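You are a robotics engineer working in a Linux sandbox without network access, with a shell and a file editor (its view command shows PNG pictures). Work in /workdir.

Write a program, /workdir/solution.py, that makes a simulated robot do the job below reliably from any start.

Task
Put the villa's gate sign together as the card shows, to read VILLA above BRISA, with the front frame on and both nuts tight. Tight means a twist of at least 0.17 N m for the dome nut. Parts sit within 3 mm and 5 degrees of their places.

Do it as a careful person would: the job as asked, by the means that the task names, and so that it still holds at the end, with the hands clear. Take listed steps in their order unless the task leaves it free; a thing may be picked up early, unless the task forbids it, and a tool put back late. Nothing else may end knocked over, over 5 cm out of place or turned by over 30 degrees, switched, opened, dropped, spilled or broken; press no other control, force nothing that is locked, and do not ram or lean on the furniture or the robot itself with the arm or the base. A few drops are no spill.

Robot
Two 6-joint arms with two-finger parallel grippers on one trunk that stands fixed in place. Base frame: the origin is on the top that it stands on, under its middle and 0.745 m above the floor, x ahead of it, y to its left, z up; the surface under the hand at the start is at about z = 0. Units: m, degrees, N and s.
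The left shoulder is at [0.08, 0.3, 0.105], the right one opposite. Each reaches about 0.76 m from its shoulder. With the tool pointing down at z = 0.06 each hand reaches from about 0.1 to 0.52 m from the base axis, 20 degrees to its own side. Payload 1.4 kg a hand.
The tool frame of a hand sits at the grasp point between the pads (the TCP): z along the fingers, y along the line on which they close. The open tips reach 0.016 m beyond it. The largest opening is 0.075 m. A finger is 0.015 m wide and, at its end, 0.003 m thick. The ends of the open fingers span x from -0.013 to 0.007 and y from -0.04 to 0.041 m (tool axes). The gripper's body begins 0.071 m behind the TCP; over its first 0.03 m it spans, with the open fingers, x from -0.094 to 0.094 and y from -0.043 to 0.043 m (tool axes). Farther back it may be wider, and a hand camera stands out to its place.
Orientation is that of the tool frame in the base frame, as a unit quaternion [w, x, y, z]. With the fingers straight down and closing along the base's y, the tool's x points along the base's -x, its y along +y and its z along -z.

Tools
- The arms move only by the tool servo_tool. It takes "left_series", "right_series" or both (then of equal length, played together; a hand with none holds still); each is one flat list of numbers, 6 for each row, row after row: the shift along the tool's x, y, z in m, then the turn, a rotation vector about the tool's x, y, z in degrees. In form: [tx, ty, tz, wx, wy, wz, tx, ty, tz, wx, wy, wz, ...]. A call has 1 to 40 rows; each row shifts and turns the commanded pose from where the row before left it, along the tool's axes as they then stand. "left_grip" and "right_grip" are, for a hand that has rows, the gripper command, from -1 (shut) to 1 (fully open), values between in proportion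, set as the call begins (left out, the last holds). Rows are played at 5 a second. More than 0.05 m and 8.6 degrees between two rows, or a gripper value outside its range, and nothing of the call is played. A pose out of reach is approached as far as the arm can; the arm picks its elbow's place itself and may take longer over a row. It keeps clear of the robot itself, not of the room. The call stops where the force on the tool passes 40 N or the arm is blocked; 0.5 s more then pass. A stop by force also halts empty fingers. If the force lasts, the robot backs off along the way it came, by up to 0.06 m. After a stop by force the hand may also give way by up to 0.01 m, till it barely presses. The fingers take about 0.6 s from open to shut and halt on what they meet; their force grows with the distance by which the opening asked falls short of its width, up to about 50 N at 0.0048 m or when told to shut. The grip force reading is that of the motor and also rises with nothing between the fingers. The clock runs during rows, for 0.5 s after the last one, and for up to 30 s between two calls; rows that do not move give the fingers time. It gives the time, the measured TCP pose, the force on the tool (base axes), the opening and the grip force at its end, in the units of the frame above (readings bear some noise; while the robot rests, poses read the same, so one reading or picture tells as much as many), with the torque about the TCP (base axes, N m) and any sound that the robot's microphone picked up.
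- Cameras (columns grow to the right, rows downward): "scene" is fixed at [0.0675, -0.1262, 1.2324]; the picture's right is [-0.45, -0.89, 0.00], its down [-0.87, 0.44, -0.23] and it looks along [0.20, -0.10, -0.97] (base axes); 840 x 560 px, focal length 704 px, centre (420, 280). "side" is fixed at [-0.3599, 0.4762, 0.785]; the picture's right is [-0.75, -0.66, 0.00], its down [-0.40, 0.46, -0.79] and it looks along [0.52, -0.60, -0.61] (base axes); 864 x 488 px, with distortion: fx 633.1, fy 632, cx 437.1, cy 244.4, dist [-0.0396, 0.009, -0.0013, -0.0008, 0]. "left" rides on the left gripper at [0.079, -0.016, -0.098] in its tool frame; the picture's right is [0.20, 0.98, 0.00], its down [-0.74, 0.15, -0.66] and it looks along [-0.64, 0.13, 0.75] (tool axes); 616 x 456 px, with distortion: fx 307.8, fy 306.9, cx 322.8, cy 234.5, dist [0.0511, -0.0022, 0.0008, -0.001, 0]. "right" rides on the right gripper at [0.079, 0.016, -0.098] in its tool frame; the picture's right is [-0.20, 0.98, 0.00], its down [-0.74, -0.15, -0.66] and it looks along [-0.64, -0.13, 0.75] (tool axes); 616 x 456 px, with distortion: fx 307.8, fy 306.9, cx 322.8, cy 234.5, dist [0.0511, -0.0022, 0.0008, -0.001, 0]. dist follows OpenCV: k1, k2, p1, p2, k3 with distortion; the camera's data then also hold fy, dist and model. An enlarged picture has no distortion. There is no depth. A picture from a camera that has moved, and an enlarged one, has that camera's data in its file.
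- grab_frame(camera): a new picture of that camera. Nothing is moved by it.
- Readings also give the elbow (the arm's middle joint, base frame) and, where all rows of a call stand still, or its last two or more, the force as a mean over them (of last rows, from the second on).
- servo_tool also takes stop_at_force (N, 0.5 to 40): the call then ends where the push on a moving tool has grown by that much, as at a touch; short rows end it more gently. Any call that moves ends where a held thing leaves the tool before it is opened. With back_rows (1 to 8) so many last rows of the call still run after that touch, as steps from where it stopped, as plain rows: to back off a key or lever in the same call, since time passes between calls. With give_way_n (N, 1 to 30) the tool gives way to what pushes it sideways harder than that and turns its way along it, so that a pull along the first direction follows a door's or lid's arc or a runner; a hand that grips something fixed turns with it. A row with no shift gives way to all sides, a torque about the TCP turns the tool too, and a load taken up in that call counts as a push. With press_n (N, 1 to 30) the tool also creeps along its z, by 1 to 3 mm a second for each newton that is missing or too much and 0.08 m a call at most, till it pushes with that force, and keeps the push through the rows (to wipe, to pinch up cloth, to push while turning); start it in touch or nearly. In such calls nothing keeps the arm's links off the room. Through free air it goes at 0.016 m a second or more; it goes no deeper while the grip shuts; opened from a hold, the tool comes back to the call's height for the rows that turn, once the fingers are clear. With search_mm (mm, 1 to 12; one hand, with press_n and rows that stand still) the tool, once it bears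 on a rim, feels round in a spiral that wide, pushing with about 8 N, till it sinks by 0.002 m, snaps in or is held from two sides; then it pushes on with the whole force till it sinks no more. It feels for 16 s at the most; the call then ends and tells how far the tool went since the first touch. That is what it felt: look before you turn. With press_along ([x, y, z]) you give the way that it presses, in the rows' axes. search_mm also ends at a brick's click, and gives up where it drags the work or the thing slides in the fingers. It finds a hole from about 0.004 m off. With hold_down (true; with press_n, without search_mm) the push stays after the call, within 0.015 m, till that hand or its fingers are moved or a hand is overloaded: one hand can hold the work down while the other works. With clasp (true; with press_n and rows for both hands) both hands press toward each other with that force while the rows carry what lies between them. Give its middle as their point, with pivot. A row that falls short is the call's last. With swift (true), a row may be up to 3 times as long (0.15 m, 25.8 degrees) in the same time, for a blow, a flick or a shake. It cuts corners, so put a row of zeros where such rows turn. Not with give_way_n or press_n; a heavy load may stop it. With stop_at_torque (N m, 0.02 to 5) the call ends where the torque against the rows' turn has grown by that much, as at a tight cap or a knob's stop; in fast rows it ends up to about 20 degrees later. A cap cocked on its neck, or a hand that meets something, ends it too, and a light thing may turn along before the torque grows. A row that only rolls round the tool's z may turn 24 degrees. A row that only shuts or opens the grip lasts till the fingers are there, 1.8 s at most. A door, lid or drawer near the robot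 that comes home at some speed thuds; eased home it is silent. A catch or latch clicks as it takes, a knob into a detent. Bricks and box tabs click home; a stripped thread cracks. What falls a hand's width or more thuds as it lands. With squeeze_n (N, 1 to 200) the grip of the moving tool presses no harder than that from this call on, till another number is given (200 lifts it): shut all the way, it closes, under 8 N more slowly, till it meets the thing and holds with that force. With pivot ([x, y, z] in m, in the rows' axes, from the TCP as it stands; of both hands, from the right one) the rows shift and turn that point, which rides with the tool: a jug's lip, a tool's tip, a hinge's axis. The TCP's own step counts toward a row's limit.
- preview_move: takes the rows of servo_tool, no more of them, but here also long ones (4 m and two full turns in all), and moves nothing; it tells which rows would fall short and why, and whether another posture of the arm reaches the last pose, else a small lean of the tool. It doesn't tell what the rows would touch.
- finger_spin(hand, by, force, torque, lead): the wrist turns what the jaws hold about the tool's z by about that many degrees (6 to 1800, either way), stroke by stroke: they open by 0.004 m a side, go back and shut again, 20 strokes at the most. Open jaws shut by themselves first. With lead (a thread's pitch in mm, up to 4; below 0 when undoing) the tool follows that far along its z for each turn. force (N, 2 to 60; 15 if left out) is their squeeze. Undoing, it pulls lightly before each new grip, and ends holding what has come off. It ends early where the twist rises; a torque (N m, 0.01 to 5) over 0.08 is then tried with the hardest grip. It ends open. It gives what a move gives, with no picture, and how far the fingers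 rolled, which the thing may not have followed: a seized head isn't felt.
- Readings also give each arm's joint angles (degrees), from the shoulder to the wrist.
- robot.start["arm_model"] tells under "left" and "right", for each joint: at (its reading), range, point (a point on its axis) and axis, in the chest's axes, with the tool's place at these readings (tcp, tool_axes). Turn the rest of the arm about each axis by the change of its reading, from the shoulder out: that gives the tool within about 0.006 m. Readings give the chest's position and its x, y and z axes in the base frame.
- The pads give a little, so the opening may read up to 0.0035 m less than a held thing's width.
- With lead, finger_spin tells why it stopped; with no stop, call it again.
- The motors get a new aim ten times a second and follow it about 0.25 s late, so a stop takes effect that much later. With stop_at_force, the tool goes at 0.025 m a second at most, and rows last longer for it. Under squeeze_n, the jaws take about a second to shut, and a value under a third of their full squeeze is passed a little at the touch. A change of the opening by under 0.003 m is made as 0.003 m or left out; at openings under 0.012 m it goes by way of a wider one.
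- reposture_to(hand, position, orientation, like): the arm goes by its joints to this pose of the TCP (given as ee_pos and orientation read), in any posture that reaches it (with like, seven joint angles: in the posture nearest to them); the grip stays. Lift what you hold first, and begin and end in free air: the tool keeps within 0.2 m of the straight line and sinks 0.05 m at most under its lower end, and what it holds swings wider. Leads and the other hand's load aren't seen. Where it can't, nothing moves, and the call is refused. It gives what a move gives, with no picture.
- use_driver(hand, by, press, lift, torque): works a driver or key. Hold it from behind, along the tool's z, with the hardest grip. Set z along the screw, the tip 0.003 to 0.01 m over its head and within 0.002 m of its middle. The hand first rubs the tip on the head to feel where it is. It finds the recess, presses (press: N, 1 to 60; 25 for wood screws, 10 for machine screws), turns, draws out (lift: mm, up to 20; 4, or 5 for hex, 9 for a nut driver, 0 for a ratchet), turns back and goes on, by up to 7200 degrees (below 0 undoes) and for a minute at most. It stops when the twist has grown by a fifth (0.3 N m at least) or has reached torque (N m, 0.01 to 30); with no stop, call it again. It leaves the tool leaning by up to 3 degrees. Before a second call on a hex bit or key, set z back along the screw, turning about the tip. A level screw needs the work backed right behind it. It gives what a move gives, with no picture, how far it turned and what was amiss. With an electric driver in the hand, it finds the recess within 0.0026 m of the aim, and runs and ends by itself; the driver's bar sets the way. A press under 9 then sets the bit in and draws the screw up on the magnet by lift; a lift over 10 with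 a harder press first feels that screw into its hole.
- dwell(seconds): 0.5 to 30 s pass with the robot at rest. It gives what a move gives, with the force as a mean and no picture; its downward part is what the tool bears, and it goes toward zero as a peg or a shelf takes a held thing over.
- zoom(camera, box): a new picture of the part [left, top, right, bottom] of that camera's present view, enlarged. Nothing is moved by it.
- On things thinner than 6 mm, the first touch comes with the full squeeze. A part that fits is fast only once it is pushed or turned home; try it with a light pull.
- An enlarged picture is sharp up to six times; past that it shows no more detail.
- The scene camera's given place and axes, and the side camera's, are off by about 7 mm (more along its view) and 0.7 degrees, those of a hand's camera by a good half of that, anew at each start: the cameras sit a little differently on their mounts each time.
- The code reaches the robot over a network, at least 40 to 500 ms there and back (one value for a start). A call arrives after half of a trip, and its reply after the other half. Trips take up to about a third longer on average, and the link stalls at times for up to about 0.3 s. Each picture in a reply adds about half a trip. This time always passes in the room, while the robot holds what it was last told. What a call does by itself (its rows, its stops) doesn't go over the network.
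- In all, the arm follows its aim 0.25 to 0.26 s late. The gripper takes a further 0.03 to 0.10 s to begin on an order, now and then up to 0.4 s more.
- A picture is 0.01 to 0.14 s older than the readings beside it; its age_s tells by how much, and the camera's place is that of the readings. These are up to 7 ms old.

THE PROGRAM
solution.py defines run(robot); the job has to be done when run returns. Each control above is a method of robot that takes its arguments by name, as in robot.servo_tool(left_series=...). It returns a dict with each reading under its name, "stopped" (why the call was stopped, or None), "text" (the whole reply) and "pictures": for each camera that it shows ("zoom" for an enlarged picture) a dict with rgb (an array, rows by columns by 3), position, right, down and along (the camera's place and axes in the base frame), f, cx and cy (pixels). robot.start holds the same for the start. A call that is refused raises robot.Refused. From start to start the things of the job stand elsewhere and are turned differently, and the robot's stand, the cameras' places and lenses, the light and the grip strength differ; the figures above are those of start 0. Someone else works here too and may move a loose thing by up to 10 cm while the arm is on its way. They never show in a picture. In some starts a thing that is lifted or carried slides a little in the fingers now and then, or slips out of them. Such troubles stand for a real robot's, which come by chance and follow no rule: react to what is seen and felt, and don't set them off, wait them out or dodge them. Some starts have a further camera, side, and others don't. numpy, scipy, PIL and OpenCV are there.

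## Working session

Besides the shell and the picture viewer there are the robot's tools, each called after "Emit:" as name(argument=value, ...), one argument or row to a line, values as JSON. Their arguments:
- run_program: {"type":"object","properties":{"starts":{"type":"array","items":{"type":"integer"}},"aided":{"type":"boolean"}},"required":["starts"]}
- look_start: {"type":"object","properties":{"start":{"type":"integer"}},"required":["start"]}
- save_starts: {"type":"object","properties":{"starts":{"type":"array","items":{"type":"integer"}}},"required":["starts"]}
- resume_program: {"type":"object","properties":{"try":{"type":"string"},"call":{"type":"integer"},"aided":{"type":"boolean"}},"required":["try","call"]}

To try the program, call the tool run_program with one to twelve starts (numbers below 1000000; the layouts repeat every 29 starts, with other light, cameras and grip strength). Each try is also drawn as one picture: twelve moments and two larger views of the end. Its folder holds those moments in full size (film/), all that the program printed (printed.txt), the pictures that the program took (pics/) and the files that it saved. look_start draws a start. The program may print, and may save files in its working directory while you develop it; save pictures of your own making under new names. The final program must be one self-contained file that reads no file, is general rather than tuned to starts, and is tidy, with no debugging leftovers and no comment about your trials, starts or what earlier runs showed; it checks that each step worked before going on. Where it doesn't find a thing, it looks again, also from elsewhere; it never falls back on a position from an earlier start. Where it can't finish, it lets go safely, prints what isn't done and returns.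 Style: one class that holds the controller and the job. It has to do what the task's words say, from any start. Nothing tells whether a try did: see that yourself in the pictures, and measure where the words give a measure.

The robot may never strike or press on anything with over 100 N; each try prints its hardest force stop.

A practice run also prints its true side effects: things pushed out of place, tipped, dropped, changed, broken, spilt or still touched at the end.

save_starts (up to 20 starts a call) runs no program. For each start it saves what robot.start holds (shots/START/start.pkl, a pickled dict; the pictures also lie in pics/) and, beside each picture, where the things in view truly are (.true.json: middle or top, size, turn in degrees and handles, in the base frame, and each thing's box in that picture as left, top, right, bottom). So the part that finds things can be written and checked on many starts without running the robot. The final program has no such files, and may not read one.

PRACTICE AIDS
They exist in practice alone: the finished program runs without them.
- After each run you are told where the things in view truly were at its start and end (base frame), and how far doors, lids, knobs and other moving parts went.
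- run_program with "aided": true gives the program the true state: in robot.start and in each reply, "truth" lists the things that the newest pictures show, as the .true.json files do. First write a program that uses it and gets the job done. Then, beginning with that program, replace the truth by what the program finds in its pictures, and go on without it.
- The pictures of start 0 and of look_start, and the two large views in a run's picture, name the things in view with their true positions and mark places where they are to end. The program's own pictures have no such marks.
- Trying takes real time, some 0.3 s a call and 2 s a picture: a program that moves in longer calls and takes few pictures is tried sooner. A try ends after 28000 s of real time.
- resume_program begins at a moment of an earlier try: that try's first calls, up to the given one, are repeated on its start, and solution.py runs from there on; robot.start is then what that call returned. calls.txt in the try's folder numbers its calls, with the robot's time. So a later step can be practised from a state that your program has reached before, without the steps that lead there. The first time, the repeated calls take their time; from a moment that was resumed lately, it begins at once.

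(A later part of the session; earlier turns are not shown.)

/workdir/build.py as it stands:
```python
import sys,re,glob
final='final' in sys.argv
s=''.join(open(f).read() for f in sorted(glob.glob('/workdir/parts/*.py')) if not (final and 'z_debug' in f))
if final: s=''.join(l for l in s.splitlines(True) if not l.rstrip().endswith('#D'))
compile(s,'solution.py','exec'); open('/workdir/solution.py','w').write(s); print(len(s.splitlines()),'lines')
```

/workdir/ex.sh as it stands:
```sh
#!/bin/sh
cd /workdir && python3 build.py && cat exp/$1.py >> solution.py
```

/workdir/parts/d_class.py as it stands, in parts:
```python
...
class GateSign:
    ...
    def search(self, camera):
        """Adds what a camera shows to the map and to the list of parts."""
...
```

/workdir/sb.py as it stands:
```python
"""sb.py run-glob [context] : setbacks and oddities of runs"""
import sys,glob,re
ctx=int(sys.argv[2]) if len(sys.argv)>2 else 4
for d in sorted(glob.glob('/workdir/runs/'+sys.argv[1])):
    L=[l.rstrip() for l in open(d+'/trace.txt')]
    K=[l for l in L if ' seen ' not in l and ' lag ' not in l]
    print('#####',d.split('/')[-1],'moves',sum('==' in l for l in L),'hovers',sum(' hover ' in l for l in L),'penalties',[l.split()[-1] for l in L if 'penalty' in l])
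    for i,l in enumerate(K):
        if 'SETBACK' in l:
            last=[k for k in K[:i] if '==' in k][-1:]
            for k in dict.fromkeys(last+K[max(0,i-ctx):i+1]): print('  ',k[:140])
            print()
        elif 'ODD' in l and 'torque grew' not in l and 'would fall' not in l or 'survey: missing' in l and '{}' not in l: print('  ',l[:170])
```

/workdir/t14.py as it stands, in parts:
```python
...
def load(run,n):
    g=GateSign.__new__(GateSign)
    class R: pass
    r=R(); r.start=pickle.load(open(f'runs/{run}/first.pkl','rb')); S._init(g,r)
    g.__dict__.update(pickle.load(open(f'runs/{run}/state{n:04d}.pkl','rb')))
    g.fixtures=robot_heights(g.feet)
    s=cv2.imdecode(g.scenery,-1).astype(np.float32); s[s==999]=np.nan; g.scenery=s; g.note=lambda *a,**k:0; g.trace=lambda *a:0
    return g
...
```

Emit:
run_program(
  starts=[1031,2032,3036,4040,5055,6072,7074,8075],
)

```text
start 1031: the program ran to its end; ended at 1448 s after 791 calls; force stops 0; side effects: none; picture: runs/046_start1031/film.png
truly, at the start (base frame, m): letter tile middle [0.29, -0.178, 0.005], turned 57.0 degrees; letter tile middle [0.385, 0.497, 0.005], turned -63.0 degrees; letter tile middle [0.351, -0.258, 0.005], turned -6.0 degrees; letter tile middle [0.313, 0.6, 0.005], turned 170.0 degrees; letter tile middle [0.214, 0.049, 0.005], turned 7.0 degrees; letter tile middle [0.05, 0.433, 0.005], turned 36.0 degrees; letter tile middle [0.331, -0.06, 0.005], turned 156.0 degrees; letter tile middle [0.169, -0.078, 0.005], turned -154.0 degrees; letter tile middle [0.499, 0.199, 0.005], turned -179.0 degrees; letter tile middle [0.122, 0.541, 0.005], turned 148.0 degrees; front frame middle [0.527, -0.156, 0.017], turned -88.0 degrees; dome nut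 middle [0.414, 0.422, 0.009], turned -125.0 degrees; dome nut middle [0.399, 0.301, 0.009], turned 87.0 degrees; clay flower pot middle [0.405, -0.37, 0.038], turned -90.0 degrees; sign back middle [0.334, 0.15, 0.013], turned -90.0 degrees; frame rest middle [0.527, -0.156, 0.007], turned -88.0 degrees
truly, at the end (base frame, m): letter tile middle [0.353, 0.211, 0.008], turned -90.0 degrees; letter tile middle [0.285, 0.15, 0.008], turned -90.0 degrees; letter tile middle [0.352, 0.149, 0.008], turned -90.0 degrees; letter tile middle [0.353, 0.119, 0.008], turned -90.0 degrees; letter tile middle [0.352, 0.089, 0.008], turned -90.0 degrees; letter tile middle [0.286, 0.21, 0.008], turned -90.0 degrees; letter tile middle [0.285, 0.18, 0.008], turned -90.0 degrees; letter tile middle [0.352, 0.179, 0.008], turned -90.0 degrees; letter tile middle [0.285, 0.12, 0.008], turned -90.0 degrees; letter tile middle [0.285, 0.09, 0.008], turned -90.0 degrees; front frame middle [0.319, 0.15, 0.015], turned 89.0 degrees; dome nut middle [0.318, 0.05, 0.027], turned -23.0 degrees; dome nut middle [0.32, 0.25, 0.027], turned -114.0 degrees
Setback: the tile has slid in the fingers
Setback: the tile is not where it was
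Setback: the left arm was stopped: stopped in row 9 (left hand): the held thing left the tool; the commanded pose is now the measured one
The sign is together and both nuts are tight.

start 2032: the program ran to its end; ended at 1282 s after 674 calls; force stops 0; side effects: none; picture: runs/046_start2032/film.png
truly, at the start (base frame, m): letter tile middle [0.165, -0.503, 0.005], turned 124.0 degrees; letter tile middle [0.427, 0.095, 0.005], turned 5.0 degrees; letter tile middle [0.498, -0.183, 0.005], turned -74.0 degrees; letter tile middle [0.472, -0.08, 0.005], turned -71.0 degrees; letter tile middle [0.154, -0.286, 0.005], turned 139.0 degrees; letter tile middle [0.16, -0.023, 0.005], turned 64.0 degrees; letter tile middle [0.539, -0.277, 0.005], turned -97.0 degrees; letter tile middle [0.26, -0.416, 0.005], turned -6.0 degrees; letter tile middle [0.555, -0.025, 0.005], turned 74.0 degrees; letter tile middle [0.293, 0.259, 0.005], turned 130.0 degrees; front frame middle [0.478, -0.457, 0.017], turned -80.0 degrees; dome nut middle [0.464, 0.017, 0.009], turned -118.0 degrees; dome nut middle [0.313, 0.12, 0.009], turned 149.0 degrees; clay flower pot middle [0.435, 0.35, 0.043], turned -90.0 degrees; sign back middle [0.334, -0.15, 0.013], turned -90.0 degrees; frame rest middle [0.478, -0.457, 0.007], turned -80.0 degrees
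truly, at the end (base frame, m): letter tile middle [0.354, -0.089, 0.008], turned -90.0 degrees; letter tile middle [0.286, -0.148, 0.008], turned -90.0 degrees; letter tile middle [0.354, -0.149, 0.008], turned -90.0 degrees; letter tile middle [0.353, -0.179, 0.008], turned -90.0 degrees; letter tile middle [0.286, -0.21, 0.008], turned -90.0 degrees; letter tile middle [0.287, -0.088, 0.008], turned -90.0 degrees; letter tile middle [0.287, -0.118, 0.008], turned -90.0 degrees; letter tile middle [0.354, -0.119, 0.008], turned -90.0 degrees; letter tile middle [0.286, -0.178, 0.008], turned -91.0 degrees; letter tile middle [0.353, -0.211, 0.008], turned -91.0 degrees; front frame middle [0.32, -0.15, 0.015], turned 89.0 degrees; dome nut middle [0.32, -0.05, 0.027], turned 74.0 degrees; dome nut middle [0.319, -0.25, 0.027], turned 73.0 degrees
Setback: the tile has slid in the fingers
The sign is together and both nuts are tight.

start 3036: the program ran to its end; ended at 1351 s after 694 calls; force stops 0; side effects: none; picture: runs/046_start3036/film.png
truly, at the start (base frame, m): letter tile middle [0.327, -0.06, 0.005], turned 153.0 degrees; letter tile middle [0.157, 0.291, 0.005], turned -175.0 degrees; letter tile middle [0.265, -0.142, 0.005], turned 1.0 degrees; letter tile middle [0.277, 0.485, 0.005], turned -10.0 degrees; letter tile middle [0.222, -0.045, 0.005], turned -104.0 degrees; letter tile middle [0.385, 0.51, 0.005], turned 53.0 degrees; letter tile middle [0.102, 0.115, 0.005], turned -132.0 degrees; letter tile middle [0.151, 0.198, 0.005], turned -118.0 degrees; letter tile middle [0.488, 0.35, 0.005], turned 97.0 degrees; letter tile middle [0.079, 0.491, 0.005], turned 129.0 degrees; front frame middle [0.482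, -0.057, 0.017], turned -79.0 degrees; dome nut middle [0.495, 0.264, 0.009], turned -40.0 degrees; dome nut middle [0.45, 0.411, 0.009], turned -106.0 degrees; clay flower pot middle [0.405, -0.27, 0.038], turned -90.0 degrees; sign back middle [0.334, 0.25, 0.013], turned -90.0 degrees; frame rest middle [0.482, -0.057, 0.007], turned -79.0 degrees
truly, at the end (base frame, m): letter tile middle [0.353, 0.31, 0.008], turned -91.0 degrees; letter tile middle [0.286, 0.25, 0.008], turned -90.0 degrees; letter tile middle [0.353, 0.249, 0.008], turned -90.0 degrees; letter tile middle [0.353, 0.219, 0.008], turned -90.0 degrees; letter tile middle [0.353, 0.189, 0.008], turned -90.0 degrees; letter tile middle [0.286, 0.311, 0.008], turned -90.0 degrees; letter tile middle [0.286, 0.281, 0.008], turned -90.0 degrees; letter tile middle [0.353, 0.279, 0.008], turned -90.0 degrees; letter tile middle [0.286, 0.219, 0.008], turned -90.0 degrees; letter tile middle [0.286, 0.189, 0.008], turned -90.0 degrees; front frame middle [0.319, 0.249, 0.015], turned -90.0 degrees; dome nut middle [0.319, 0.15, 0.027], turned 119.0 degrees; dome nut middle [0.32, 0.35, 0.027], turned 71.0 degrees
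The sign is together and both nuts are tight.

start 4040: the program ran to its end; ended at 1344 s after 671 calls; force stops 0; side effects: none; picture: runs/046_start4040/film.png
truly, at the start (base frame, m): letter tile middle [0.221, -0.378, 0.005], turned -15.0 degrees; letter tile middle [0.565, 0.211, 0.005], turned -46.0 degrees; letter tile middle [0.517, -0.328, 0.005], turned 123.0 degrees; letter tile middle [0.161, 0.23, 0.005], turned 128.0 degrees; letter tile middle [0.204, -0.484, 0.005], turned 33.0 degrees; letter tile middle [0.378, 0.148, 0.005], turned -8.0 degrees; letter tile middle [0.495, -0.127, 0.005], turned -143.0 degrees; letter tile middle [0.314, -0.454, 0.005], turned -79.0 degrees; letter tile middle [0.339, 0.038, 0.005], turned -130.0 degrees; letter tile middle [0.182, 0.076, 0.005], turned 129.0 degrees; front frame middle [0.498, -0.45, 0.017], turned -93.0 degrees; dome nut middle [0.524, 0.048, 0.009], turned 60.0 degrees; dome nut middle [0.434, 0.005, 0.009], turned -26.0 degrees; clay flower pot middle [0.435, 0.35, 0.043], turned -90.0 degrees; sign back middle [0.334, -0.15, 0.013], turned -90.0 degrees; frame rest middle [0.498, -0.45, 0.007], turned -93.0 degrees
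truly, at the end (base frame, m): letter tile middle [0.354, -0.089, 0.008], turned -90.0 degrees; letter tile middle [0.353, -0.12, 0.008], turned -91.0 degrees; letter tile middle [0.354, -0.181, 0.008], turned -90.0 degrees; letter tile middle [0.354, -0.151, 0.008], turned -90.0 degrees; letter tile middle [0.286, -0.211, 0.008], turned -90.0 degrees; letter tile middle [0.286, -0.089, 0.008], turned -90.0 degrees; letter tile middle [0.286, -0.12, 0.008], turned -90.0 degrees; letter tile middle [0.287, -0.151, 0.008], turned -90.0 degrees; letter tile middle [0.286, -0.181, 0.008], turned -90.0 degrees; letter tile middle [0.354, -0.211, 0.008], turned -90.0 degrees; front frame middle [0.32, -0.151, 0.015], turned -90.0 degrees; dome nut middle [0.32, -0.05, 0.027], turned -174.0 degrees; dome nut middle [0.319, -0.25, 0.027], turned 145.0 degrees
The sign is together and both nuts are tight.

start 5055: the program ran to its end; ended at 1387 s after 735 calls; force stops 0; side effects: none; picture: runs/046_start5055/film.png
truly, at the start (base frame, m): letter tile middle [0.221, -0.378, 0.005], turned -15.0 degrees; letter tile middle [0.565, 0.211, 0.005], turned -46.0 degrees; letter tile middle [0.517, -0.328, 0.005], turned 123.0 degrees; letter tile middle [0.161, 0.23, 0.005], turned 128.0 degrees; letter tile middle [0.204, -0.484, 0.005], turned 33.0 degrees; letter tile middle [0.378, 0.148, 0.005], turned -8.0 degrees; letter tile middle [0.495, -0.127, 0.005], turned -143.0 degrees; letter tile middle [0.314, -0.454, 0.005], turned -79.0 degrees; letter tile middle [0.339, 0.038, 0.005], turned -130.0 degrees; letter tile middle [0.182, 0.076, 0.005], turned 129.0 degrees; front frame middle [0.498, -0.45, 0.017], turned -93.0 degrees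; dome nut middle [0.524, 0.048, 0.009], turned 60.0 degrees; dome nut middle [0.434, 0.005, 0.009], turned -26.0 degrees; clay flower pot middle [0.435, 0.35, 0.043], turned -90.0 degrees; sign back middle [0.334, -0.15, 0.013], turned -90.0 degrees; frame rest middle [0.498, -0.45, 0.007], turned -93.0 degrees
truly, at the end (base frame, m): letter tile middle [0.354, -0.09, 0.008], turned -90.0 degrees; letter tile middle [0.354, -0.12, 0.008], turned -90.0 degrees; letter tile middle [0.353, -0.182, 0.008], turned -90.0 degrees; letter tile middle [0.353, -0.151, 0.008], turned -90.0 degrees; letter tile middle [0.286, -0.211, 0.008], turned -90.0 degrees; letter tile middle [0.286, -0.09, 0.008], turned -90.0 degrees; letter tile middle [0.286, -0.121, 0.008], turned -90.0 degrees; letter tile middle [0.287, -0.151, 0.008], turned -90.0 degrees; letter tile middle [0.286, -0.181, 0.008], turned -90.0 degrees; letter tile middle [0.354, -0.212, 0.008], turned -90.0 degrees; front frame middle [0.32, -0.151, 0.015], turned -91.0 degrees; dome nut middle [0.32, -0.05, 0.027], turned -6.0 degrees; dome nut middle [0.319, -0.25, 0.027], turned 147.0 degrees
Setback: the tile has slid in the fingers
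The sign is together and both nuts are tight.

start 6072: the program ran to its end; ended at 1637 s after 798 calls; force stops 0; side effects: none; picture: runs/046_start6072/film.png
truly, at the start (base frame, m): letter tile middle [0.129, -0.146, 0.005], turned 27.0 degrees; letter tile middle [0.233, 0.35, 0.005], turned -30.0 degrees; letter tile middle [0.207, -0.329, 0.005], turned -25.0 degrees; letter tile middle [0.123, 0.085, 0.005], turned -85.0 degrees; letter tile middle [0.26, -0.149, 0.005], turned -117.0 degrees; letter tile middle [0.403, 0.384, 0.005], turned 15.0 degrees; letter tile middle [0.495, 0.086, 0.005], turned 162.0 degrees; letter tile middle [0.143, 0.019, 0.005], turned 146.0 degrees; letter tile middle [0.498, 0.194, 0.005], turned -15.0 degrees; letter tile middle [0.201, 0.249, 0.005], turned -128.0 degrees; front frame middle [0.423, -0.239, 0.017], turned -71.0 degrees; dome nut middle [0.553, 0.153, 0.009], turned 165.0 degrees; dome nut middle [0.443, 0.269, 0.009], turned -70.0 degrees; frame rest middle [0.423, -0.239, 0.007], turned -71.0 degrees; clay flower pot middle [0.405, -0.47, 0.038], turned -90.0 degrees; clay flower pot middle [0.435, 0.55, 0.043], turned -90.0 degrees
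truly, at the end (base frame, m): letter tile middle [0.353, 0.112, 0.008], turned -90.0 degrees; letter tile middle [0.353, 0.082, 0.008], turned -90.0 degrees; letter tile middle [0.352, 0.021, 0.008], turned -90.0 degrees; letter tile middle [0.353, 0.052, 0.008], turned -90.0 degrees; letter tile middle [0.353, -0.01, 0.008], turned -90.0 degrees; letter tile middle [0.286, 0.112, 0.008], turned -90.0 degrees; letter tile middle [0.285, 0.082, 0.008], turned -90.0 degrees; letter tile middle [0.286, 0.052, 0.008], turned -90.0 degrees; letter tile middle [0.285, 0.02, 0.008], turned -90.0 degrees; letter tile middle [0.286, -0.01, 0.008], turned -89.0 degrees; front frame middle [0.319, 0.051, 0.015], turned 90.0 degrees; dome nut middle [0.319, -0.049, 0.027], turned 88.0 degrees; dome nut middle [0.319, 0.151, 0.027], turned -107.0 degrees
Setback: the left arm was stopped: left hand out of reach, approached as far as the arm can
The sign is together and both nuts are tight.

start 7074: the program ran to its end; ended at 1343 s after 681 calls; force stops 0; side effects: none; picture: runs/046_start7074/film.png
truly, at the start (base frame, m): letter tile middle [0.371, -0.327, 0.005], turned 119.0 degrees; letter tile middle [0.494, -0.006, 0.005], turned -96.0 degrees; letter tile middle [0.276, -0.205, 0.005], turned 26.0 degrees; letter tile middle [0.255, 0.378, 0.005], turned -94.0 degrees; letter tile middle [0.139, 0.105, 0.005], turned -8.0 degrees; letter tile middle [0.438, 0.45, 0.005], turned -28.0 degrees; letter tile middle [0.199, -0.172, 0.005], turned -135.0 degrees; letter tile middle [0.366, -0.185, 0.005], turned 155.0 degrees; letter tile middle [0.511, 0.065, 0.005], turned 86.0 degrees; letter tile middle [0.484, 0.227, 0.005], turned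 18.0 degrees; front frame middle [0.543, -0.234, 0.017], turned -95.0 degrees; dome nut middle [0.485, 0.114, 0.009], turned -71.0 degrees; dome nut middle [0.345, 0.274, 0.009], turned -123.0 degrees; clay flower pot middle [0.405, -0.47, 0.038], turned -90.0 degrees; frame rest middle [0.543, -0.234, 0.007], turned -95.0 degrees; clay flower pot middle [0.435, 0.55, 0.043], turned -90.0 degrees
truly, at the end (base frame, m): letter tile middle [0.353, 0.11, 0.008], turned -90.0 degrees; letter tile middle [0.353, 0.08, 0.008], turned -90.0 degrees; letter tile middle [0.353, 0.049, 0.008], turned -90.0 degrees; letter tile middle [0.353, 0.019, 0.008], turned -90.0 degrees; letter tile middle [0.286, -0.011, 0.008], turned -90.0 degrees; letter tile middle [0.286, 0.11, 0.008], turned -90.0 degrees; letter tile middle [0.285, 0.079, 0.008], turned -90.0 degrees; letter tile middle [0.285, 0.049, 0.008], turned -90.0 degrees; letter tile middle [0.285, 0.019, 0.008], turned -90.0 degrees; letter tile middle [0.353, -0.011, 0.008], turned -90.0 degrees; front frame middle [0.319, 0.05, 0.015], turned 90.0 degrees; dome nut middle [0.319, -0.05, 0.027], turned -119.0 degrees; dome nut middle [0.319, 0.15, 0.027], turned 32.0 degrees
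The sign is together and both nuts are tight.

start 8075: the program ran to its end; ended at 1354 s after 749 calls; force stops 0; side effects: none; picture: runs/046_start8075/film.png
truly, at the start (base frame, m): letter tile middle [0.221, -0.243, 0.005], turned -146.0 degrees; letter tile middle [0.387, 0.159, 0.005], turned 126.0 degrees; letter tile middle [0.371, -0.236, 0.005], turned -27.0 degrees; letter tile middle [0.508, -0.128, 0.005], turned 97.0 degrees; letter tile middle [0.178, -0.123, 0.005], turned -18.0 degrees; letter tile middle [0.156, -0.02, 0.005], turned -63.0 degrees; letter tile middle [0.312, -0.315, 0.005], turned -114.0 degrees; letter tile middle [0.566, -0.196, 0.005], turned -6.0 degrees; letter tile middle [0.513, 0.169, 0.005], turned 155.0 degrees; letter tile middle [0.221, 0.115, 0.005], turned 38.0 degrees; front frame middle [0.527, -0.318, 0.017], turned -81.0 degrees; dome nut middle [0.562, -0.036, 0.009], turned 30.0 degrees; dome nut middle [0.325, 0.301, 0.009], turned -129.0 degrees; clay flower pot middle [0.435, 0.45, 0.043], turned -90.0 degrees; frame rest middle [0.527, -0.318, 0.007], turned -81.0 degrees; sign back middle [0.334, -0.05, 0.013], turned -90.0 degrees
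truly, at the end (base frame, m): letter tile middle [0.352, 0.01, 0.008], turned -90.0 degrees; letter tile middle [0.285, -0.049, 0.008], turned -90.0 degrees; letter tile middle [0.353, -0.051, 0.008], turned -90.0 degrees; letter tile middle [0.352, -0.081, 0.008], turned -90.0 degrees; letter tile middle [0.353, -0.111, 0.008], turned -90.0 degrees; letter tile middle [0.285, 0.011, 0.008], turned -90.0 degrees; letter tile middle [0.285, -0.019, 0.008], turned -90.0 degrees; letter tile middle [0.352, -0.021, 0.008], turned -90.0 degrees; letter tile middle [0.285, -0.079, 0.008], turned -90.0 degrees; letter tile middle [0.285, -0.111, 0.008], turned -90.0 degrees; front frame middle [0.319, -0.05, 0.015], turned -90.0 degrees; dome nut middle [0.319, -0.15, 0.027], turned 157.0 degrees; dome nut middle [0.319, 0.05, 0.027], turned -176.0 degrees
The sign is together and both nuts are tight.
```

```bash
cd /workdir; python3 sb.py '046_*' | cut -c1-170 | head -70
```

```text
##### 046_start1031 moves 20 hovers 81 penalties []
   237 365s == tile B at [ 49. 420.   0.  36.] left cost 11.7 grasp 30 0.9 to [255. 325.   0.]
   246 383s hover 15: miss 0.70 [ 0.28  0.61  0.43  0.44 -0.04  0.26]
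   247 385s sunk to [ 0.26  0.04 -0.4   0.44 -0.05  0.11]
   248 387s gripped 29.0 force 54.0
   250 389s [146] hold tile changed [ 0.28  1.44 -0.34 11.94 -1.63  0.21] 0.93 82
   250 389s SETBACK the tile has slid in the fingers

   312 495s == tile L at [ 287.  -37.    0. -150.] left cost 1.0 grasp 58 0.0 to (0, 2)
   314 504s routes left [-63.  26.  85.  66.  92.  86.] worst 0
   315 504s routes left [-63.  26.  85.  66.  92.  86.] worst 0
   319 515s [183] sight tile moved [2.2  0.59 0.72 0.15 0.13 0.05] 0.93 91
   321 517s [184] sight tile moved [ 2.94  2.89  1.94  0.    0.02 -0.05] 0.06 6
   321 517s SETBACK the tile is not where it was

   478 790s ODD {} stopped in row 9 (left hand): the held thing left the tool; the commanded pose is now the measured one
   465 759s == frame None at [193. -93.   0. 150.] left cost 1.2 grasp 13.8 0.0 to [321. 139.  90.]
   475 784s hover 15: miss 0.90 [-0.16  0.15  2.26 -0.02  0.17 -0.12]
   476 786s sunk to [-0.88  0.57 -0.69 -0.05  0.06 -0.12]
   477 788s gripped 13.7 force 53.5
   478 790s ODD {} stopped in row 9 (left hand): the held thing left the tool; the commanded pose is now the measured one
   478 790s SETBACK the left arm was stopped: stopped in row 9 (left hand): the held thing left the tool; the commanded pose is now the measure

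##### 046_start2032 moves 21 hovers 63 penalties ['inf', 'inf']
   183 288s == tile R at [ 527. -283.    0.  -98.] right cost 2.8 grasp 58 0.4 to (1, 1)
   189 296s hover 15: miss 1.14 [-0.47 -1.14 -2.82  0.37 -0.21  0.16]
   190 298s sunk to [-0.62  0.02  1.58 -0.02 -0.09  0.18]
   191 300s gripped 57.0 force 53.1
   193 303s [119] hold tile changed [ 0.12  0.13  3.57  0.07 -0.38 -0.14] 0.91 67
   193 303s SETBACK the tile has slid in the fingers

##### 046_start3036 moves 32 hovers 79 penalties ['inf', 'inf', 'inf', 'inf', 'inf', 'inf', '10', 'inf', 'inf', 'inf', 'inf', 'inf', 'inf', 'inf', 'inf', 'inf']
##### 046_start4040 moves 20 hovers 58 penalties ['10']
##### 046_start5055 moves 20 hovers 67 penalties ['inf']
   139 214s == tile R at [ 494. -128.    0. -143.] right cost 2.9 grasp 58 0.4 to (1, 1)
   155 239s [92] hold tile changed [-0.4   0.11  3.46  0.48  0.45  0.  ] 0.92 68
   155 239s slot (1, 1) low -61.20 high -28.89
   155 239s routes right [ 40.   8. 109.  60.  83. -52.] worst 0
   158 244s [94] hold tile changed [ 0.02 -0.02  0.08  0.49 -0.48 -0.22] 0.97 71
   158 244s SETBACK the tile has slid in the fingers

##### 046_start6072 moves 17 hovers 94 penalties ['inf']
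   43 69s ODD {'left hand out of reach, approached as far as the arm can': 'row 4 (row 4: joint 4 at its end (1 is at the shoulder); short by 0.009 m and 2.0 degrees)'} N
   39 58s ODD {'left hand would fall short': 'row 27, 28, 30, 31, 32, 33, 34, 35, 36, 37 (row 27: joint 4 at its end (1 is at the should'} None
   40 58s ODD {'left hand would fall short': 'row 25, 26, 27, 28, 29, 30, 31, 32, 33, 34, 35, 36, 37, 38 (row 25: joint 4 at its end (1 '} None
   41 58s ODD {'left hand would fall short': 'row 31, 32, 33, 34, 35, 36, 37 (row 31: joint 4 at its end (1 is at the shoulder); short b'} None
   43 69s ODD {'left hand out of reach, approached as far as the arm can': 'row 4 (row 4: joint 4 at its end (1 is at the shoulder); short by 0
   43 69s SETBACK the left arm was stopped: left hand out of reach, approached as far as the arm can

##### 046_start7074 moves 16 hovers 80 penalties []
##### 046_start8075 moves 21 hovers 92 penalties ['10', 'inf']
```

```bash
cd /workdir; awk '$1>=28 && $1<=60' runs/046_start6072/trace.txt | cut -c1-230 | head -50; python3 - <<'E'
import pickle,numpy as np
d=pickle.load(open('/workdir/runs/046_start6072/first.pkl','rb'))
for h in ('left','right'): print([j['range'] for j in (d['arm_model'][h]['joints'] if 'joints' in d['arm_model'][h] else d['arm_model'][h])])
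E
```

```text
28 47s lag [-0.21  0.58  0.    0.12 -0.31 -0.22] was [-0.25  0.25  0.25 -0.25 -0.25 -0.25]
29 47s [18] sight tile moved [10.94  6.93 -0.49  2.28 -4.66 -3.01] 0.96 94
29 47s routes left [-45.  29.  77.  74.  90.  15.] worst 0
31 53s lag [-0.6   0.41  0.03 -0.27 -0.67 -0.5 ] was [-0.25  0.25  0.25 -0.25 -0.25 -0.25]
32 53s [19] sight sign moved [26.13 -0.43 -0.46  4.8  -2.33 -2.97] 0.92 132
32 53s routes left [-19.  44.  54.  83.  90.  81.] worst 0
34 58s lag [-0.03  0.48  0.34  2.26  0.   -0.01] was [-0.25  0.25  0.25 -0.25 -0.25 -0.25]
35 58s [20] sight tile moved [ 14.71 -12.02   3.84   1.28  -5.14  -2.97] 0.94 92
35 58s bearings left [7. 9. 6. 6.]
35 58s routes left [142.  15.  72.  82.  90.   0.] worst 0
36 58s ODD {'left hand would fall short': 'row 24, 25, 26, 27, 28, 29, 30, 31, 32, 33, 34, 35, 36, 37, 38 (row 24: joint 4 at its end'} None
37 58s ODD {'left hand would fall short': 'row 24, 25, 26, 27, 28, 29, 30, 31, 32, 33, 34, 35, 36, 37, 38 (row 24: joint 4 at its end'} None
38 58s ODD {'left hand would fall short': 'row 24, 25, 26, 27, 28, 29, 30, 31, 32, 33, 34, 35, 36, 37, 38 (row 24: joint 4 at its end'} None
39 58s ODD {'left hand would fall short': 'row 27, 28, 30, 31, 32, 33, 34, 35, 36, 37 (row 27: joint 4 at its end (1 is at the should'} None
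40 58s ODD {'left hand would fall short': 'row 25, 26, 27, 28, 29, 30, 31, 32, 33, 34, 35, 36, 37, 38 (row 25: joint 4 at its end (1 '} None
41 58s ODD {'left hand would fall short': 'row 31, 32, 33, 34, 35, 36, 37 (row 31: joint 4 at its end (1 is at the shoulder); short b'} None
43 69s ODD {'left hand out of reach, approached as far as the arm can': 'row 4 (row 4: joint 4 at its end (1 is at the shoulder); short by 0.009 m and 2.0 degrees)'} None
43 69s SETBACK the left arm was stopped: left hand out of reach, approached as far as the arm can
43 69s routes left [142.  15.  72.  82.  90.   0.] worst 0
45 74s lag [-0.57  0.98  0.86 -2.35  0.84 -0.5 ] was [-0.25  0.25  0.25 -0.25 -0.25 -0.25]
46 74s spots sign [(0.95, 300, 60), (0.68, 410, -225), (0.65, -80, 560), (0.51, 35, 30)]
47 74s [22] seen sign None [301.96  61.32  -7.26   0.03   0.56 -89.48] share 0.98 214 letter 1.00 1.00
47 74s spots frame on rest [(0.6, 400, -216), (0.47, 304, 60), (0.3, 56, 36), (0.29, -80, 24)]
48 74s [23] seen frame on rest None [ 408.12 -226.3     3.04    0.76    0.53  -70.57] share 0.68 213 letter 1.00 1.00
48 74s spots tile [(0.77, 212, 360), (0.76, 242, -138), (0.76, 475, 98), (0.76, 182, 258)]
49 74s [24] seen tile I [212.51 360.83  -4.13  -0.1    0.41 -29.24] share 0.99 97 letter 0.96 0.74
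50 74s [25] seen tile A [ 244.05 -139.11  -12.1    -0.2     0.25 -116.64] share 0.98 96 letter 0.89 0.58
51 74s [26] seen tile R [477.33  98.99 -11.36   0.41  -0.05 162.79] share 0.98 96 letter 0.92 0.23
52 74s [27] seen tile A [ 181.13  258.95   -4.71    0.04    0.22 -127.56] share 0.99 97 letter 0.88 0.57
53 74s [28] seen tile L [104.6   94.69  -5.6   -0.01   0.07 -84.92] share 1.00 98 letter 0.94 0.23
54 74s [29] seen tile L [ 192.5  -319.62  -11.5     0.21    0.24  -24.82] share 0.98 96 letter 0.94 0.24
55 74s [30] seen tile I [125.2   28.65  -7.46   0.07   0.02 146.86] share 0.99 97 letter 0.96 0.74
56 74s [31] seen tile V [ 112.87 -137.47  -10.22    0.1     0.1    28.09] share 0.96 94 letter 0.93 0.66
57 74s [32] seen tile B [382.08 395.84  -6.35   0.21   0.46  15.89] share 0.99 97 letter 0.95 0.18
58 74s [33] seen tile S [479.17 206.91  -9.45  -0.01   0.31 -14.63] share 0.99 97 letter 0.91 0.33
58 74s spots nut [(0.66, 420, 278), (0.65, 528, 164), (0.39, -72, 408), (0.35, 114, 66)]
59 74s upright 0.81 55 toppled 0.66 45 tilt 94 hole -0.10
59 74s [34] seen nut None [420.88 279.32  -0.01   0.    -0.     0.  ] share 0.81 55 letter 1.00 1.00
60 74s upright 0.81 55 toppled 0.71 48 tilt 91 hole -0.07
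60 74s [35] seen nut None [530.33 164.98  -0.01  -0.    -0.     0.  ] share 0.81 55 letter 1.00 1.00
60 74s routes right [ 81.  20.  90.  70.  90. -39.] worst 0Traceback (most recent call last):
  File "<stdin>", line 3, in <module>
TypeError: string indices must be integers, not 'str'
```

```bash
cd /workdir; python3 - <<'E'
import glob,re,numpy as np,pickle
rows=[]
for f in sorted(glob.glob('runs/04[026]_*/trace.txt')):
    goal=None
    for l in open(f):
        m=re.search(r'routes (\w+) \[(.*?)\]',l)
        if m: goal=np.array(m[2].split(),float); hand=m[1]
        m=re.search(r'lag \[(.*?)\] was',l)
        if m and goal is not None:
            lag=np.array(m[1].split(),float); rows.append((f[5:-10],l.split()[0],hand,goal,lag)); goal=None
print(len(rows)); L=np.array([r[4] for r in rows]); print(L.std(0).round(2))
big=[r for r in rows if np.abs(r[4]).max()>1.9]
print(len(big))
for r in big[:30]: print(*r)
d=pickle.load(open('/workdir/runs/046_start6072/first.pkl','rb'))
print(str(d['arm_model']['left'])[:900])
E
```

```text
1448
[0.26 0.32 0.51 0.46 0.27 0.24]
17
040_start11 583 left [ -13.   54.   38.   82.   88. -101.] [-0.63  0.69 -1.03  5.15 -0.46  0.11]
040_start11 606 left [ -51.   33.   70.   72.   89. -102.] [ 0.32 -1.35  5.   -7.75 -2.69  0.84]
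040_start15 363 left [-53.  54.  36.  82.  96.  35.] [-0.13 -0.59  2.35 -1.59 -0.49 -0.37]
042_start24 453 right [-142.   15.   72.   82.   90.    0.] [-1.14 -0.3   3.57 -2.33 -1.42 -0.85]
042_start29 370 right [  26.   43.   60.   80.   91. -110.] [-0.32  0.57  3.26 -1.35 -2.05 -0.16]
042_start48 767 left [142.  15.  72.  82.  90.   0.] [-1.4  -0.69  2.47 -1.57 -0.72 -0.71]
046_start3036 391 right [-142.   15.   72.   82.   90.    0.] [-0.91 -0.37  0.01 -0.27 -2.01 -0.41]
046_start4040 314 left [-14.  55.  39.  77.  70. -55.] [-0.14 -0.6   3.15 -2.12 -0.35 -0.17]
046_start4040 385 right [ 34.  48.  50.  83.  90. 106.] [-0.14  0.31  2.13 -1.58 -0.66  0.11]
046_start6072 34 left [-19.  44.  54.  83.  90.  81.] [-0.03  0.48  0.34  2.26  0.   -0.01]
046_start6072 45 left [142.  15.  72.  82.  90.   0.] [-0.57  0.98  0.86 -2.35  0.84 -0.5 ]
046_start6072 581 left [ -14.   53.   41.   81.   88. -100.] [-0.42  0.6  -2.17  3.42 -0.41  0.07]
046_start6072 597 left [ -51.   32.   70.   72.   89. -101.] [-0.08  0.02  3.45 -4.68 -1.17  0.1 ]
046_start6072 798 left [142.  15.  72.  82.  90.   0.] [-1.99 -0.38  1.4  -0.58 -0.41 -1.37]
046_start8075 328 right [  6.  57.  33.  82.  65. -77.] [-0.32 -0.51  2.19 -1.13 -0.44 -0.33]
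046_start8075 464 right [-142.   15.   72.   82.   90.    0.] [ 0.1  -0.85  2.39 -1.57  0.49  0.06]
046_start8075 749 right [-142.   15.   72.   82.   90.    0.] [-2.43  0.27  0.46 -0.31 -0.3  -1.3 ]
{'at': [0.36, 25.14, 0.0, 78.14, 77.53, 89.67, 0.35], 'range': [[-148.0, 173.0], [-88.0, 118.0], [0.0, 0.0], [2.0, 175.0], [-88.0, 88.0], [2.0, 178.0], [-118.0, 118.0]], 'point': [[0.06, 0.3, -0.0409], [0.08, 0.2998, 0.0], [0.08, 0.2998, 0.0], [0.1922, 0.2991, 0.239], [0.4444, 0.2976, 0.2411], [0.4828, 0.2974, 0.1666], [0.4429, 0.2974, 0.1319]], 'axis': [[0.0, 0.0, -1.0], [0.0063, 1.0, 0.0], [0.0, 0.0, 0.0], [0.0063, 1.0, 0.0], [0.0063, 1.0, 0.0], [0.9999, -0.0063, -0.0141], [0.0141, 0.0056, 0.9999]], 'slides': [False, False, False, False, False, False, False], 'tcp': [0.397, 0.2967, 0.0015], 'tool_axes': [[-0.9999, 0.0001, 0.0141], [0.0, 1.0, -0.0056], [-0.0141, -0.0056, -0.9999]]}
```

```bash
cd /workdir; awk '$1>=576 && $1<=600' runs/046_start6072/trace.txt | cut -c1-200; echo; awk '$1>=578 && $1<=608' runs/040_start11/trace.txt | cut -c1-200;  ls runs/046_start6072/pics | sed -n '1,3p;300,303p'; ls runs/046_start6072/film
```

```text
576 1163s tighten J6 -71.2 t6 0.48 - 0.03 M [-0.02, 0.04, 0.47] F [0.1, -0.1, 0.1] sign [298.18  60.89 -89.36]
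578 1167s == nut None at [530. 165.   0.   0.] left cost 1.9 grasp 25.5 0.0 to 1
578 1167s routes left [ -14.   53.   41.   81.   88. -100.] worst 0
579 1167s routes left [ -14.   53.   41.   81.   88. -100.] worst 0
581 1172s lag [-0.42  0.6  -2.17  3.42 -0.41  0.07] was [ 0.01  0.56 -0.03 -0.05 -0.37  0.49]
582 1172s upright 0.75 51 toppled 0.64 59 tilt 177 hole 0.09
582 1172s [325] seen nut None [537.44 165.5    0.15   0.    -0.    -0.  ] share 0.75 51 letter 1.00 1.00
583 1172s [326] sight nut moved [ 7.01  0.59  0.18  0.   -0.   -0.  ] 0.71 48
584 1176s lag [-0.1   0.55  0.9  -2.19 -0.18 -0.24] was [-0.25  0.25  0.25 -0.25 -0.25 -0.25]
585 1176s [327] sight nut moved [ 0.65 -0.07  0.15  0.    0.    0.  ] 0.54 37
585 1176s hover 15: miss 6.34 [-0.22  6.34 -4.95 -0.95 -0.28  0.14]
586 1179s lag [-0.22  0.73  0.94 -2.74 -0.25 -0.26] was [-0.18  0.4   0.57 -1.   -0.21 -0.25]
587 1179s [328] sight nut moved [ 0.58 -0.11  0.2   0.   -0.    0.  ] 0.65 44
587 1179s hover 15: miss 6.35 [-1.55  6.16 -3.98 -1.03 -0.19 -0.02]
588 1182s lag [-0.28  0.45  0.76 -3.01 -0.32  0.01] was [-0.2   0.56  0.76 -1.75 -0.23 -0.26]
589 1182s [329] sight nut moved [ 0.02 -0.09  0.13  0.    0.   -0.  ] 0.59 40
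589 1182s hover 15: miss 5.59 [-1.75  5.31  1.14 -1.36 -0.2  -0.35]
590 1184s lag [-0.35  0.44  1.7  -3.28 -0.45 -0.46] was [-0.24  0.5   0.76 -2.38 -0.28 -0.12]
591 1184s [330] sight nut moved [ 0.59 -0.3   0.24  0.   -0.   -0.  ] 0.74 50
591 1184s hover 15: miss 1.40 [-0.72  0.9  -3.49 -0.06  0.16  0.23]
592 1188s sunk to [-1.69  4.19 -0.02 -0.79 -0.09  0.14]
593 1190s gripped 22.2 force 54.4
595 1192s [332] hold nut changed [-0.12 -1.35  0.1   0.    0.    0.  ] 0.57 23
595 1192s routes left [ -51.   32.   70.   72.   89. -101.] worst 0
597 1199s lag [-0.08  0.02  3.45 -4.68 -1.17  0.1 ] was [-0.29  0.47  1.23 -2.83 -0.36 -0.29]
598 1199s [333] hold nut changed [-0.34  0.   -0.06 -0.   -0.    0.  ] 0.82 33
598 1199s [334] sight sign moved [ 2.16 -1.08 -0.51  0.01 -0.71  0.4 ] 0.81 180
599 1203s lag [-0.09  0.28 -0.32  0.47 -0.24 -0.21] was [-0.25  0.25  0.25 -0.25 -0.25 -0.25]
600 1203s [335] hold nut changed [ 0.34 -0.12  0.04  0.    0.   -0.  ] 0.72 29
600 1203s [336] sight sign moved [-1.08 -0.88 -0.02 -0.15  0.12  0.19] 0.81 136
600 1203s hover 16: miss 2.28 [ 1.79 -1.37  1.99  0.38  0.04  0.31]

578 1068s tighten J6 -71.2 t6 0.42 - 0.00 M [0.18, 0.21, 0.39] F [0.6, -0.6, 1.0] sign [310.49  52.56 -90.09]
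580 1073s == nut None at [546. 155.   0.   0.] left cost 2.2 grasp 25.5 0.0 to 1
580 1073s routes left [ -13.   54.   38.   82.   88. -101.] worst 0
581 1073s routes left [ -13.   54.   38.   82.   88. -101.] worst 0
583 1077s lag [-0.63  0.69 -1.03  5.15 -0.46  0.11] was [-0.02  0.49  0.08 -0.56 -0.16  0.3 ]
584 1077s upright 0.56 38 toppled 0.82 56 tilt 52 hole 0.12
584 1077s [359] seen nut None [549.91 154.75   0.09  -0.    -0.     0.  ] share 0.56 38 letter 1.00 1.00
585 1077s [360] sight nut moved [ 3.85  0.13  0.06 -0.    0.   -0.  ] 0.56 38
586 1082s lag [-0.38  2.01 -2.18 -2.69 -0.21 -0.04] was [-0.25  0.25  0.25 -0.25 -0.25 -0.25]
587 1082s [361] sight nut moved [-0.8  -1.08  0.17  0.    0.   -0.  ] 0.71 45
587 1082s hover 15: miss 17.97 [-6.23 16.85 -3.28 -3.03 -0.7  -0.34]
588 1084s lag [-0.36  2.31 -2.32 -3.19 -0.17  0.07] was [-0.32  1.   -0.5  -1.   -0.23 -0.14]
589 1084s [362] sight nut moved [-0.84  0.02  0.12  0.   -0.   -0.  ] 0.63 40
589 1084s hover 15: miss 14.57 [-3.82 14.06 -2.29 -2.62 -0.64 -0.25]
590 1087s lag [-0.36  2.11 -2.4  -3.15 -0.26  0.11] was [-0.34  1.66 -1.25 -1.75 -0.2  -0.04]
591 1087s [363] sight nut moved [-0.24  0.17  0.2   0.    0.    0.  ] 0.61 38
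591 1087s hover 15: miss 10.07 [-2.07  9.86  1.72 -2.06 -0.39 -0.17]
592 1089s lag [-0.45  1.91 -2.81 -3.23 -0.39 -0.15] was [-0.35  1.88 -1.82 -2.45 -0.23  0.04]
593 1089s [364] sight nut moved [ 0.22 -0.18  0.2   0.   -0.    0.  ] 0.63 43
593 1089s hover 15: miss 8.01 [-2.2   7.71  4.31 -1.73 -0.21  0.08]
594 1092s lag [-0.15  1.57 -3.09 -3.42  0.05 -0.23] was [-0.4   1.9  -2.32 -2.84 -0.31 -0.05]
595 1092s [365] sight nut moved [-0.42  0.41  0.2   0.    0.    0.  ] 0.66 45
595 1092s hover 15: miss 6.42 [-0.09  6.42  6.67 -1.57 -0.72  0.42]
596 1094s lag [-0.22  1.87 -2.97 -3.63 -0.04 -0.03] was [-0.28  1.74 -2.7  -3.13 -0.13 -0.14]
597 1094s [366] sight nut moved [-0.05 -0.45  0.16  0.    0.    0.  ] 0.68 46
597 1094s hover 15: miss 3.18 [-0.95  3.04  0.42 -0.6  -0.22 -0.06]
598 1097s lag [-0.22  2.23 -3.03 -3.23 -0.11 -0.09] was [-0.25  1.8  -2.84 -3.38 -0.09 -0.08]
599 1097s [367] sight nut moved [ 0.32 -0.36  0.17  0.    0.   -0.  ] 0.79 54
599 1097s hover 15: miss 1.02 [ 0.03 -0.08 -2.55  0.37  0.11  0.03]
600 1100s sunk to [-1.    1.38  1.21 -0.52  0.03 -0.07]
602 1102s [368] grip moved it [-0.03  1.08  0.68  2.13  1.04 -0.09] 0.84; planned [-0.12  0.86  1.84  2.24  0.93 -0.06]
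602 1102s gripped 22.3 force 53.5
604 1105s [370] hold nut changed [-0.16  1.6   0.04 -0.    0.    0.  ] 0.54 21
604 1105s routes left [ -51.   33.   70.   72.   89. -102.] worst 0
606 1111s lag [ 0.32 -1.35  5.   -7.75 -2.69  0.84] was [-0.24  2.02 -2.94 -3.3  -0.1  -0.09]
607 1111s [371] hold nut changed [-0.1   0.26 -0.    0.    0.    0.  ] 0.71 27
607 1111s [372] sight sign moved [ 0.81 -1.75  0.83 -0.45 -0.14  0.41] 0.81 152
608 1114s lag [-0.52  1.01 -0.49  0.22 -0.77 -0.8 ] was [-0.25  0.25  0.25 -0.25 -0.25 -0.25]
000_left.json
000_left.png
000_right.json
461_zoom.png
466_zoom.json
466_zoom.png
474_zoom.json
00_0s.png
01_53s.png
02_93s.png
03_159s.png
04_256s.png
05_361s.png
06_560s.png
07_734s.png
08_910s.png
09_1127s.png
10_1327s.png
11_1637s.png
```

```bash
cd /workdir; cat > exp/x19.py <<'E'

def run(robot):
    def show(r): print(r.get('clock'), r['left_joint angles'], r['left_ee_pos'], r['left_force'], r['left_wrist_torque'])
    show(robot.start); print(robot.start['text'][:500])
    for cam in ('scene', 'left'):
        cv2.imwrite(f'z_{cam}.png', robot.grab_frame(camera=cam)['pictures'][cam]['rgb'][..., ::-1])
    for _ in range(3): show(robot.servo_tool(left_series=[0.] * 12))
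    show(robot.servo_tool(left_series=[0, 0, -.002, 0, 0, 0] * 2 + [0.] * 6))
    show(robot.servo_tool(left_series=[0, 0, .002, 0, 0, 0] * 2 + [0.] * 6))
E
./ex.sh x19; rm -f resume.txt; sed -n 577,584p runs/046_start6072/calls.txt
```

```text
1834 lines
577 1164.2 s servo_tool
578 1167.1 s servo_tool
579 1167.6 s preview_move
580 1168.0 s preview_move
581 1171.9 s servo_tool
582 1172.2 s zoom
583 1173.5 s zoom
584 1175.8 s servo_tool
```

Emit:
resume_program(
  try="046_start6072",
  call=581,
)

```text
start 6072: the program ran to its end; ended at 1180 s after 7 calls; force stops 0; side effects: none; picture: runs/047_start6072/film.png
truly, at the start (base frame, m): letter tile middle [0.129, -0.146, 0.005], turned 27.0 degrees; letter tile middle [0.233, 0.35, 0.005], turned -30.0 degrees; letter tile middle [0.207, -0.329, 0.005], turned -25.0 degrees; letter tile middle [0.123, 0.085, 0.005], turned -85.0 degrees; letter tile middle [0.26, -0.149, 0.005], turned -117.0 degrees; letter tile middle [0.403, 0.384, 0.005], turned 15.0 degrees; letter tile middle [0.495, 0.086, 0.005], turned 162.0 degrees; letter tile middle [0.143, 0.019, 0.005], turned 146.0 degrees; letter tile middle [0.498, 0.194, 0.005], turned -15.0 degrees; letter tile middle [0.201, 0.249, 0.005], turned -128.0 degrees; front frame middle [0.423, -0.239, 0.017], turned -71.0 degrees; dome nut middle [0.553, 0.153, 0.009], turned 165.0 degrees; dome nut middle [0.443, 0.269, 0.009], turned -70.0 degrees; frame rest middle [0.423, -0.239, 0.007], turned -71.0 degrees; clay flower pot middle [0.405, -0.47, 0.038], turned -90.0 degrees; clay flower pot middle [0.435, 0.55, 0.043], turned -90.0 degrees
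truly, at the end (base frame, m): letter tile middle [0.353, 0.111, 0.008], turned -90.0 degrees; letter tile middle [0.353, 0.081, 0.008], turned -90.0 degrees; letter tile middle [0.353, 0.021, 0.009], turned -90.0 degrees; letter tile middle [0.353, 0.051, 0.008], turned -90.0 degrees; letter tile middle [0.353, -0.01, 0.009], turned -90.0 degrees; letter tile middle [0.286, 0.111, 0.008], turned -90.0 degrees; letter tile middle [0.285, 0.081, 0.008], turned -90.0 degrees; letter tile middle [0.286, 0.051, 0.009], turned -90.0 degrees; letter tile middle [0.286, 0.02, 0.009], turned -90.0 degrees; letter tile middle [0.286, -0.011, 0.009], turned -89.0 degrees; front frame middle [0.319, 0.05, 0.015], turned 90.0 degrees; dome nut middle [0.553, 0.153, 0.009], turned 165.0 degrees; dome nut middle [0.319, 0.15, 0.027], turned -107.0 degrees; sign card middle [0.713, 0.146, 0.133], turned -92.0 degrees; sign back middle [0.334, 0.05, 0.013], turned -90.0 degrees; clay flower pot middle [0.695, 0.54, 0.055], turned -90.0 degrees
1171.9 [13.1, 52.6, 0.0, 42.8, 77.6, 91.3, 100.5] [0.5543, 0.1446, 0.0636] [-0.1, 0.3, 0.7] [0.0, -0.07, -0.06]
clock: 1171.9
left_ee_pos: [0.5543, 0.1446, 0.0636]
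left_orientation: [0.043, -0.69, 0.721, -0.045]
left_force: [-0.1, 0.3, 0.7]
left_wrist_torque: [0.0, -0.07, -0.06]
left_grip_width: 0.0411
left_finger_force: 0.1
left_joint angles: [13.1, 52.6, 0.0, 42.8, 77.6, 91.3, 100.5]
left_elbow: [0.284, 0.248, 0.265]
right_ee_pos: [-0.2049, -0.5025, 0.1817]
right_orientation: [0.027, 0.943, 0.321, -0.081]
right_force: [1.2, 0.1, 0.7]
right_wrist_torque: [0.01, 0.0, 0.03]
right_grip_width: 0.0747
right_f
1174.3 [13.1, 52.6, 0.0, 42.8, 77.6, 91.3, 100.5] [0.5544, 0.1445, 0.0637] [0.3, 0.9, 0.1] [0.0, -0.05, 0.01]
1175.6 [13.1, 52.6, 0.0, 42.8, 77.6, 91.3, 100.5] [0.5544, 0.1445, 0.0637] [0.0, 0.8, 0.0] [-0.02, -0.09, 0.01]
1176.8 [13.1, 52.6, 0.0, 42.8, 77.6, 91.3, 100.5] [0.5544, 0.1445, 0.0638] [0.1, 0.7, -0.7] [-0.04, -0.09, 0.0]
1178.3 [13.1, 52.4, 0.0, 42.2, 77.5, 91.3, 100.5] [0.5571, 0.1441, 0.0689] [-1.0, -0.1, -0.9] [-0.02, -0.09, 0.02]
1179.8 [13.1, 52.6, 0.0, 42.5, 77.6, 91.3, 100.5] [0.5554, 0.1442, 0.0656] [0.1, -0.4, 0.3] [-0.01, -0.1, -0.04]
```

```bash
cd /workdir; for f in runs/0{2,3,4}*/trace.txt; do case $f in runs/04[13457]*) continue;; esac; grep -h SETBACK $f | cut -d' ' -f4- | sed 's/row [0-9]*//; s/left\|right/H/g' | cut -c1-70; done | sort | uniq -c | sort -rn | head -30; python3 - <<'E'
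import glob,re
for f in sorted(glob.glob('/workdir/runs/04[026]_*/trace.txt')):
    n=0
    for l in open(f):
        if '== ' in l: n+=1; last=l
        if 'not where' in l: print(f[14:-10], n, last.split()[3:5], end='; ')
E
```

```text
     34 the tile is not where it was
     20 the H arm was stopped: stopped in  (H hand): the held thing H the tool
     11 no part is within reach
      9 the frame is not where it was
      7 the toppled nut is not where it was
      7 the tile has slid in the fingers
      7 the nut is not where it was
      7 not found: I
      5 the hand does not settle over its goal
      4 not found: L
      3 the sign is not where it was
      3 the frame does not lie flat on the sign
      3 the H arm was stopped: H hand out of reach, approached as far as the a
      3 not found: nut
      3 a pose is out of the H arm's reach
      2 the fingers do not get down to the tile
      2 a tile does not lie flat in its place
      1 the tile does not go down into its row
      1 the nut is not on its stud
      1 the nut does not go onto its stud
      1 the frame does not go over the studs
      1 the fingers do not get down to the frame
040_start11 3 ['tile', 'I']; 040_start19 16 ['frame', 'None']; 040_start19 17 ['frame', 'None']; 040_start19 18 ['frame', 'None']; 040_start19 19 ['frame', 'None']; 040_start19 20 ['frame', 'None']; 040_start19 21 ['frame', 'None']; 040_start19 22 ['frame', 'None']; 040_start19 23 ['frame', 'None']; 040_start19 24 ['frame', 'None']; 040_start8 9 ['tile', 'V']; 042_start24 2 ['tile', 'A']; 042_start25 9 ['tile', 'R']; 042_start38 2 ['tile', 'A']; 042_start42 2 ['tile', 'R']; 046_start1031 11 ['tile', 'L']; 
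```

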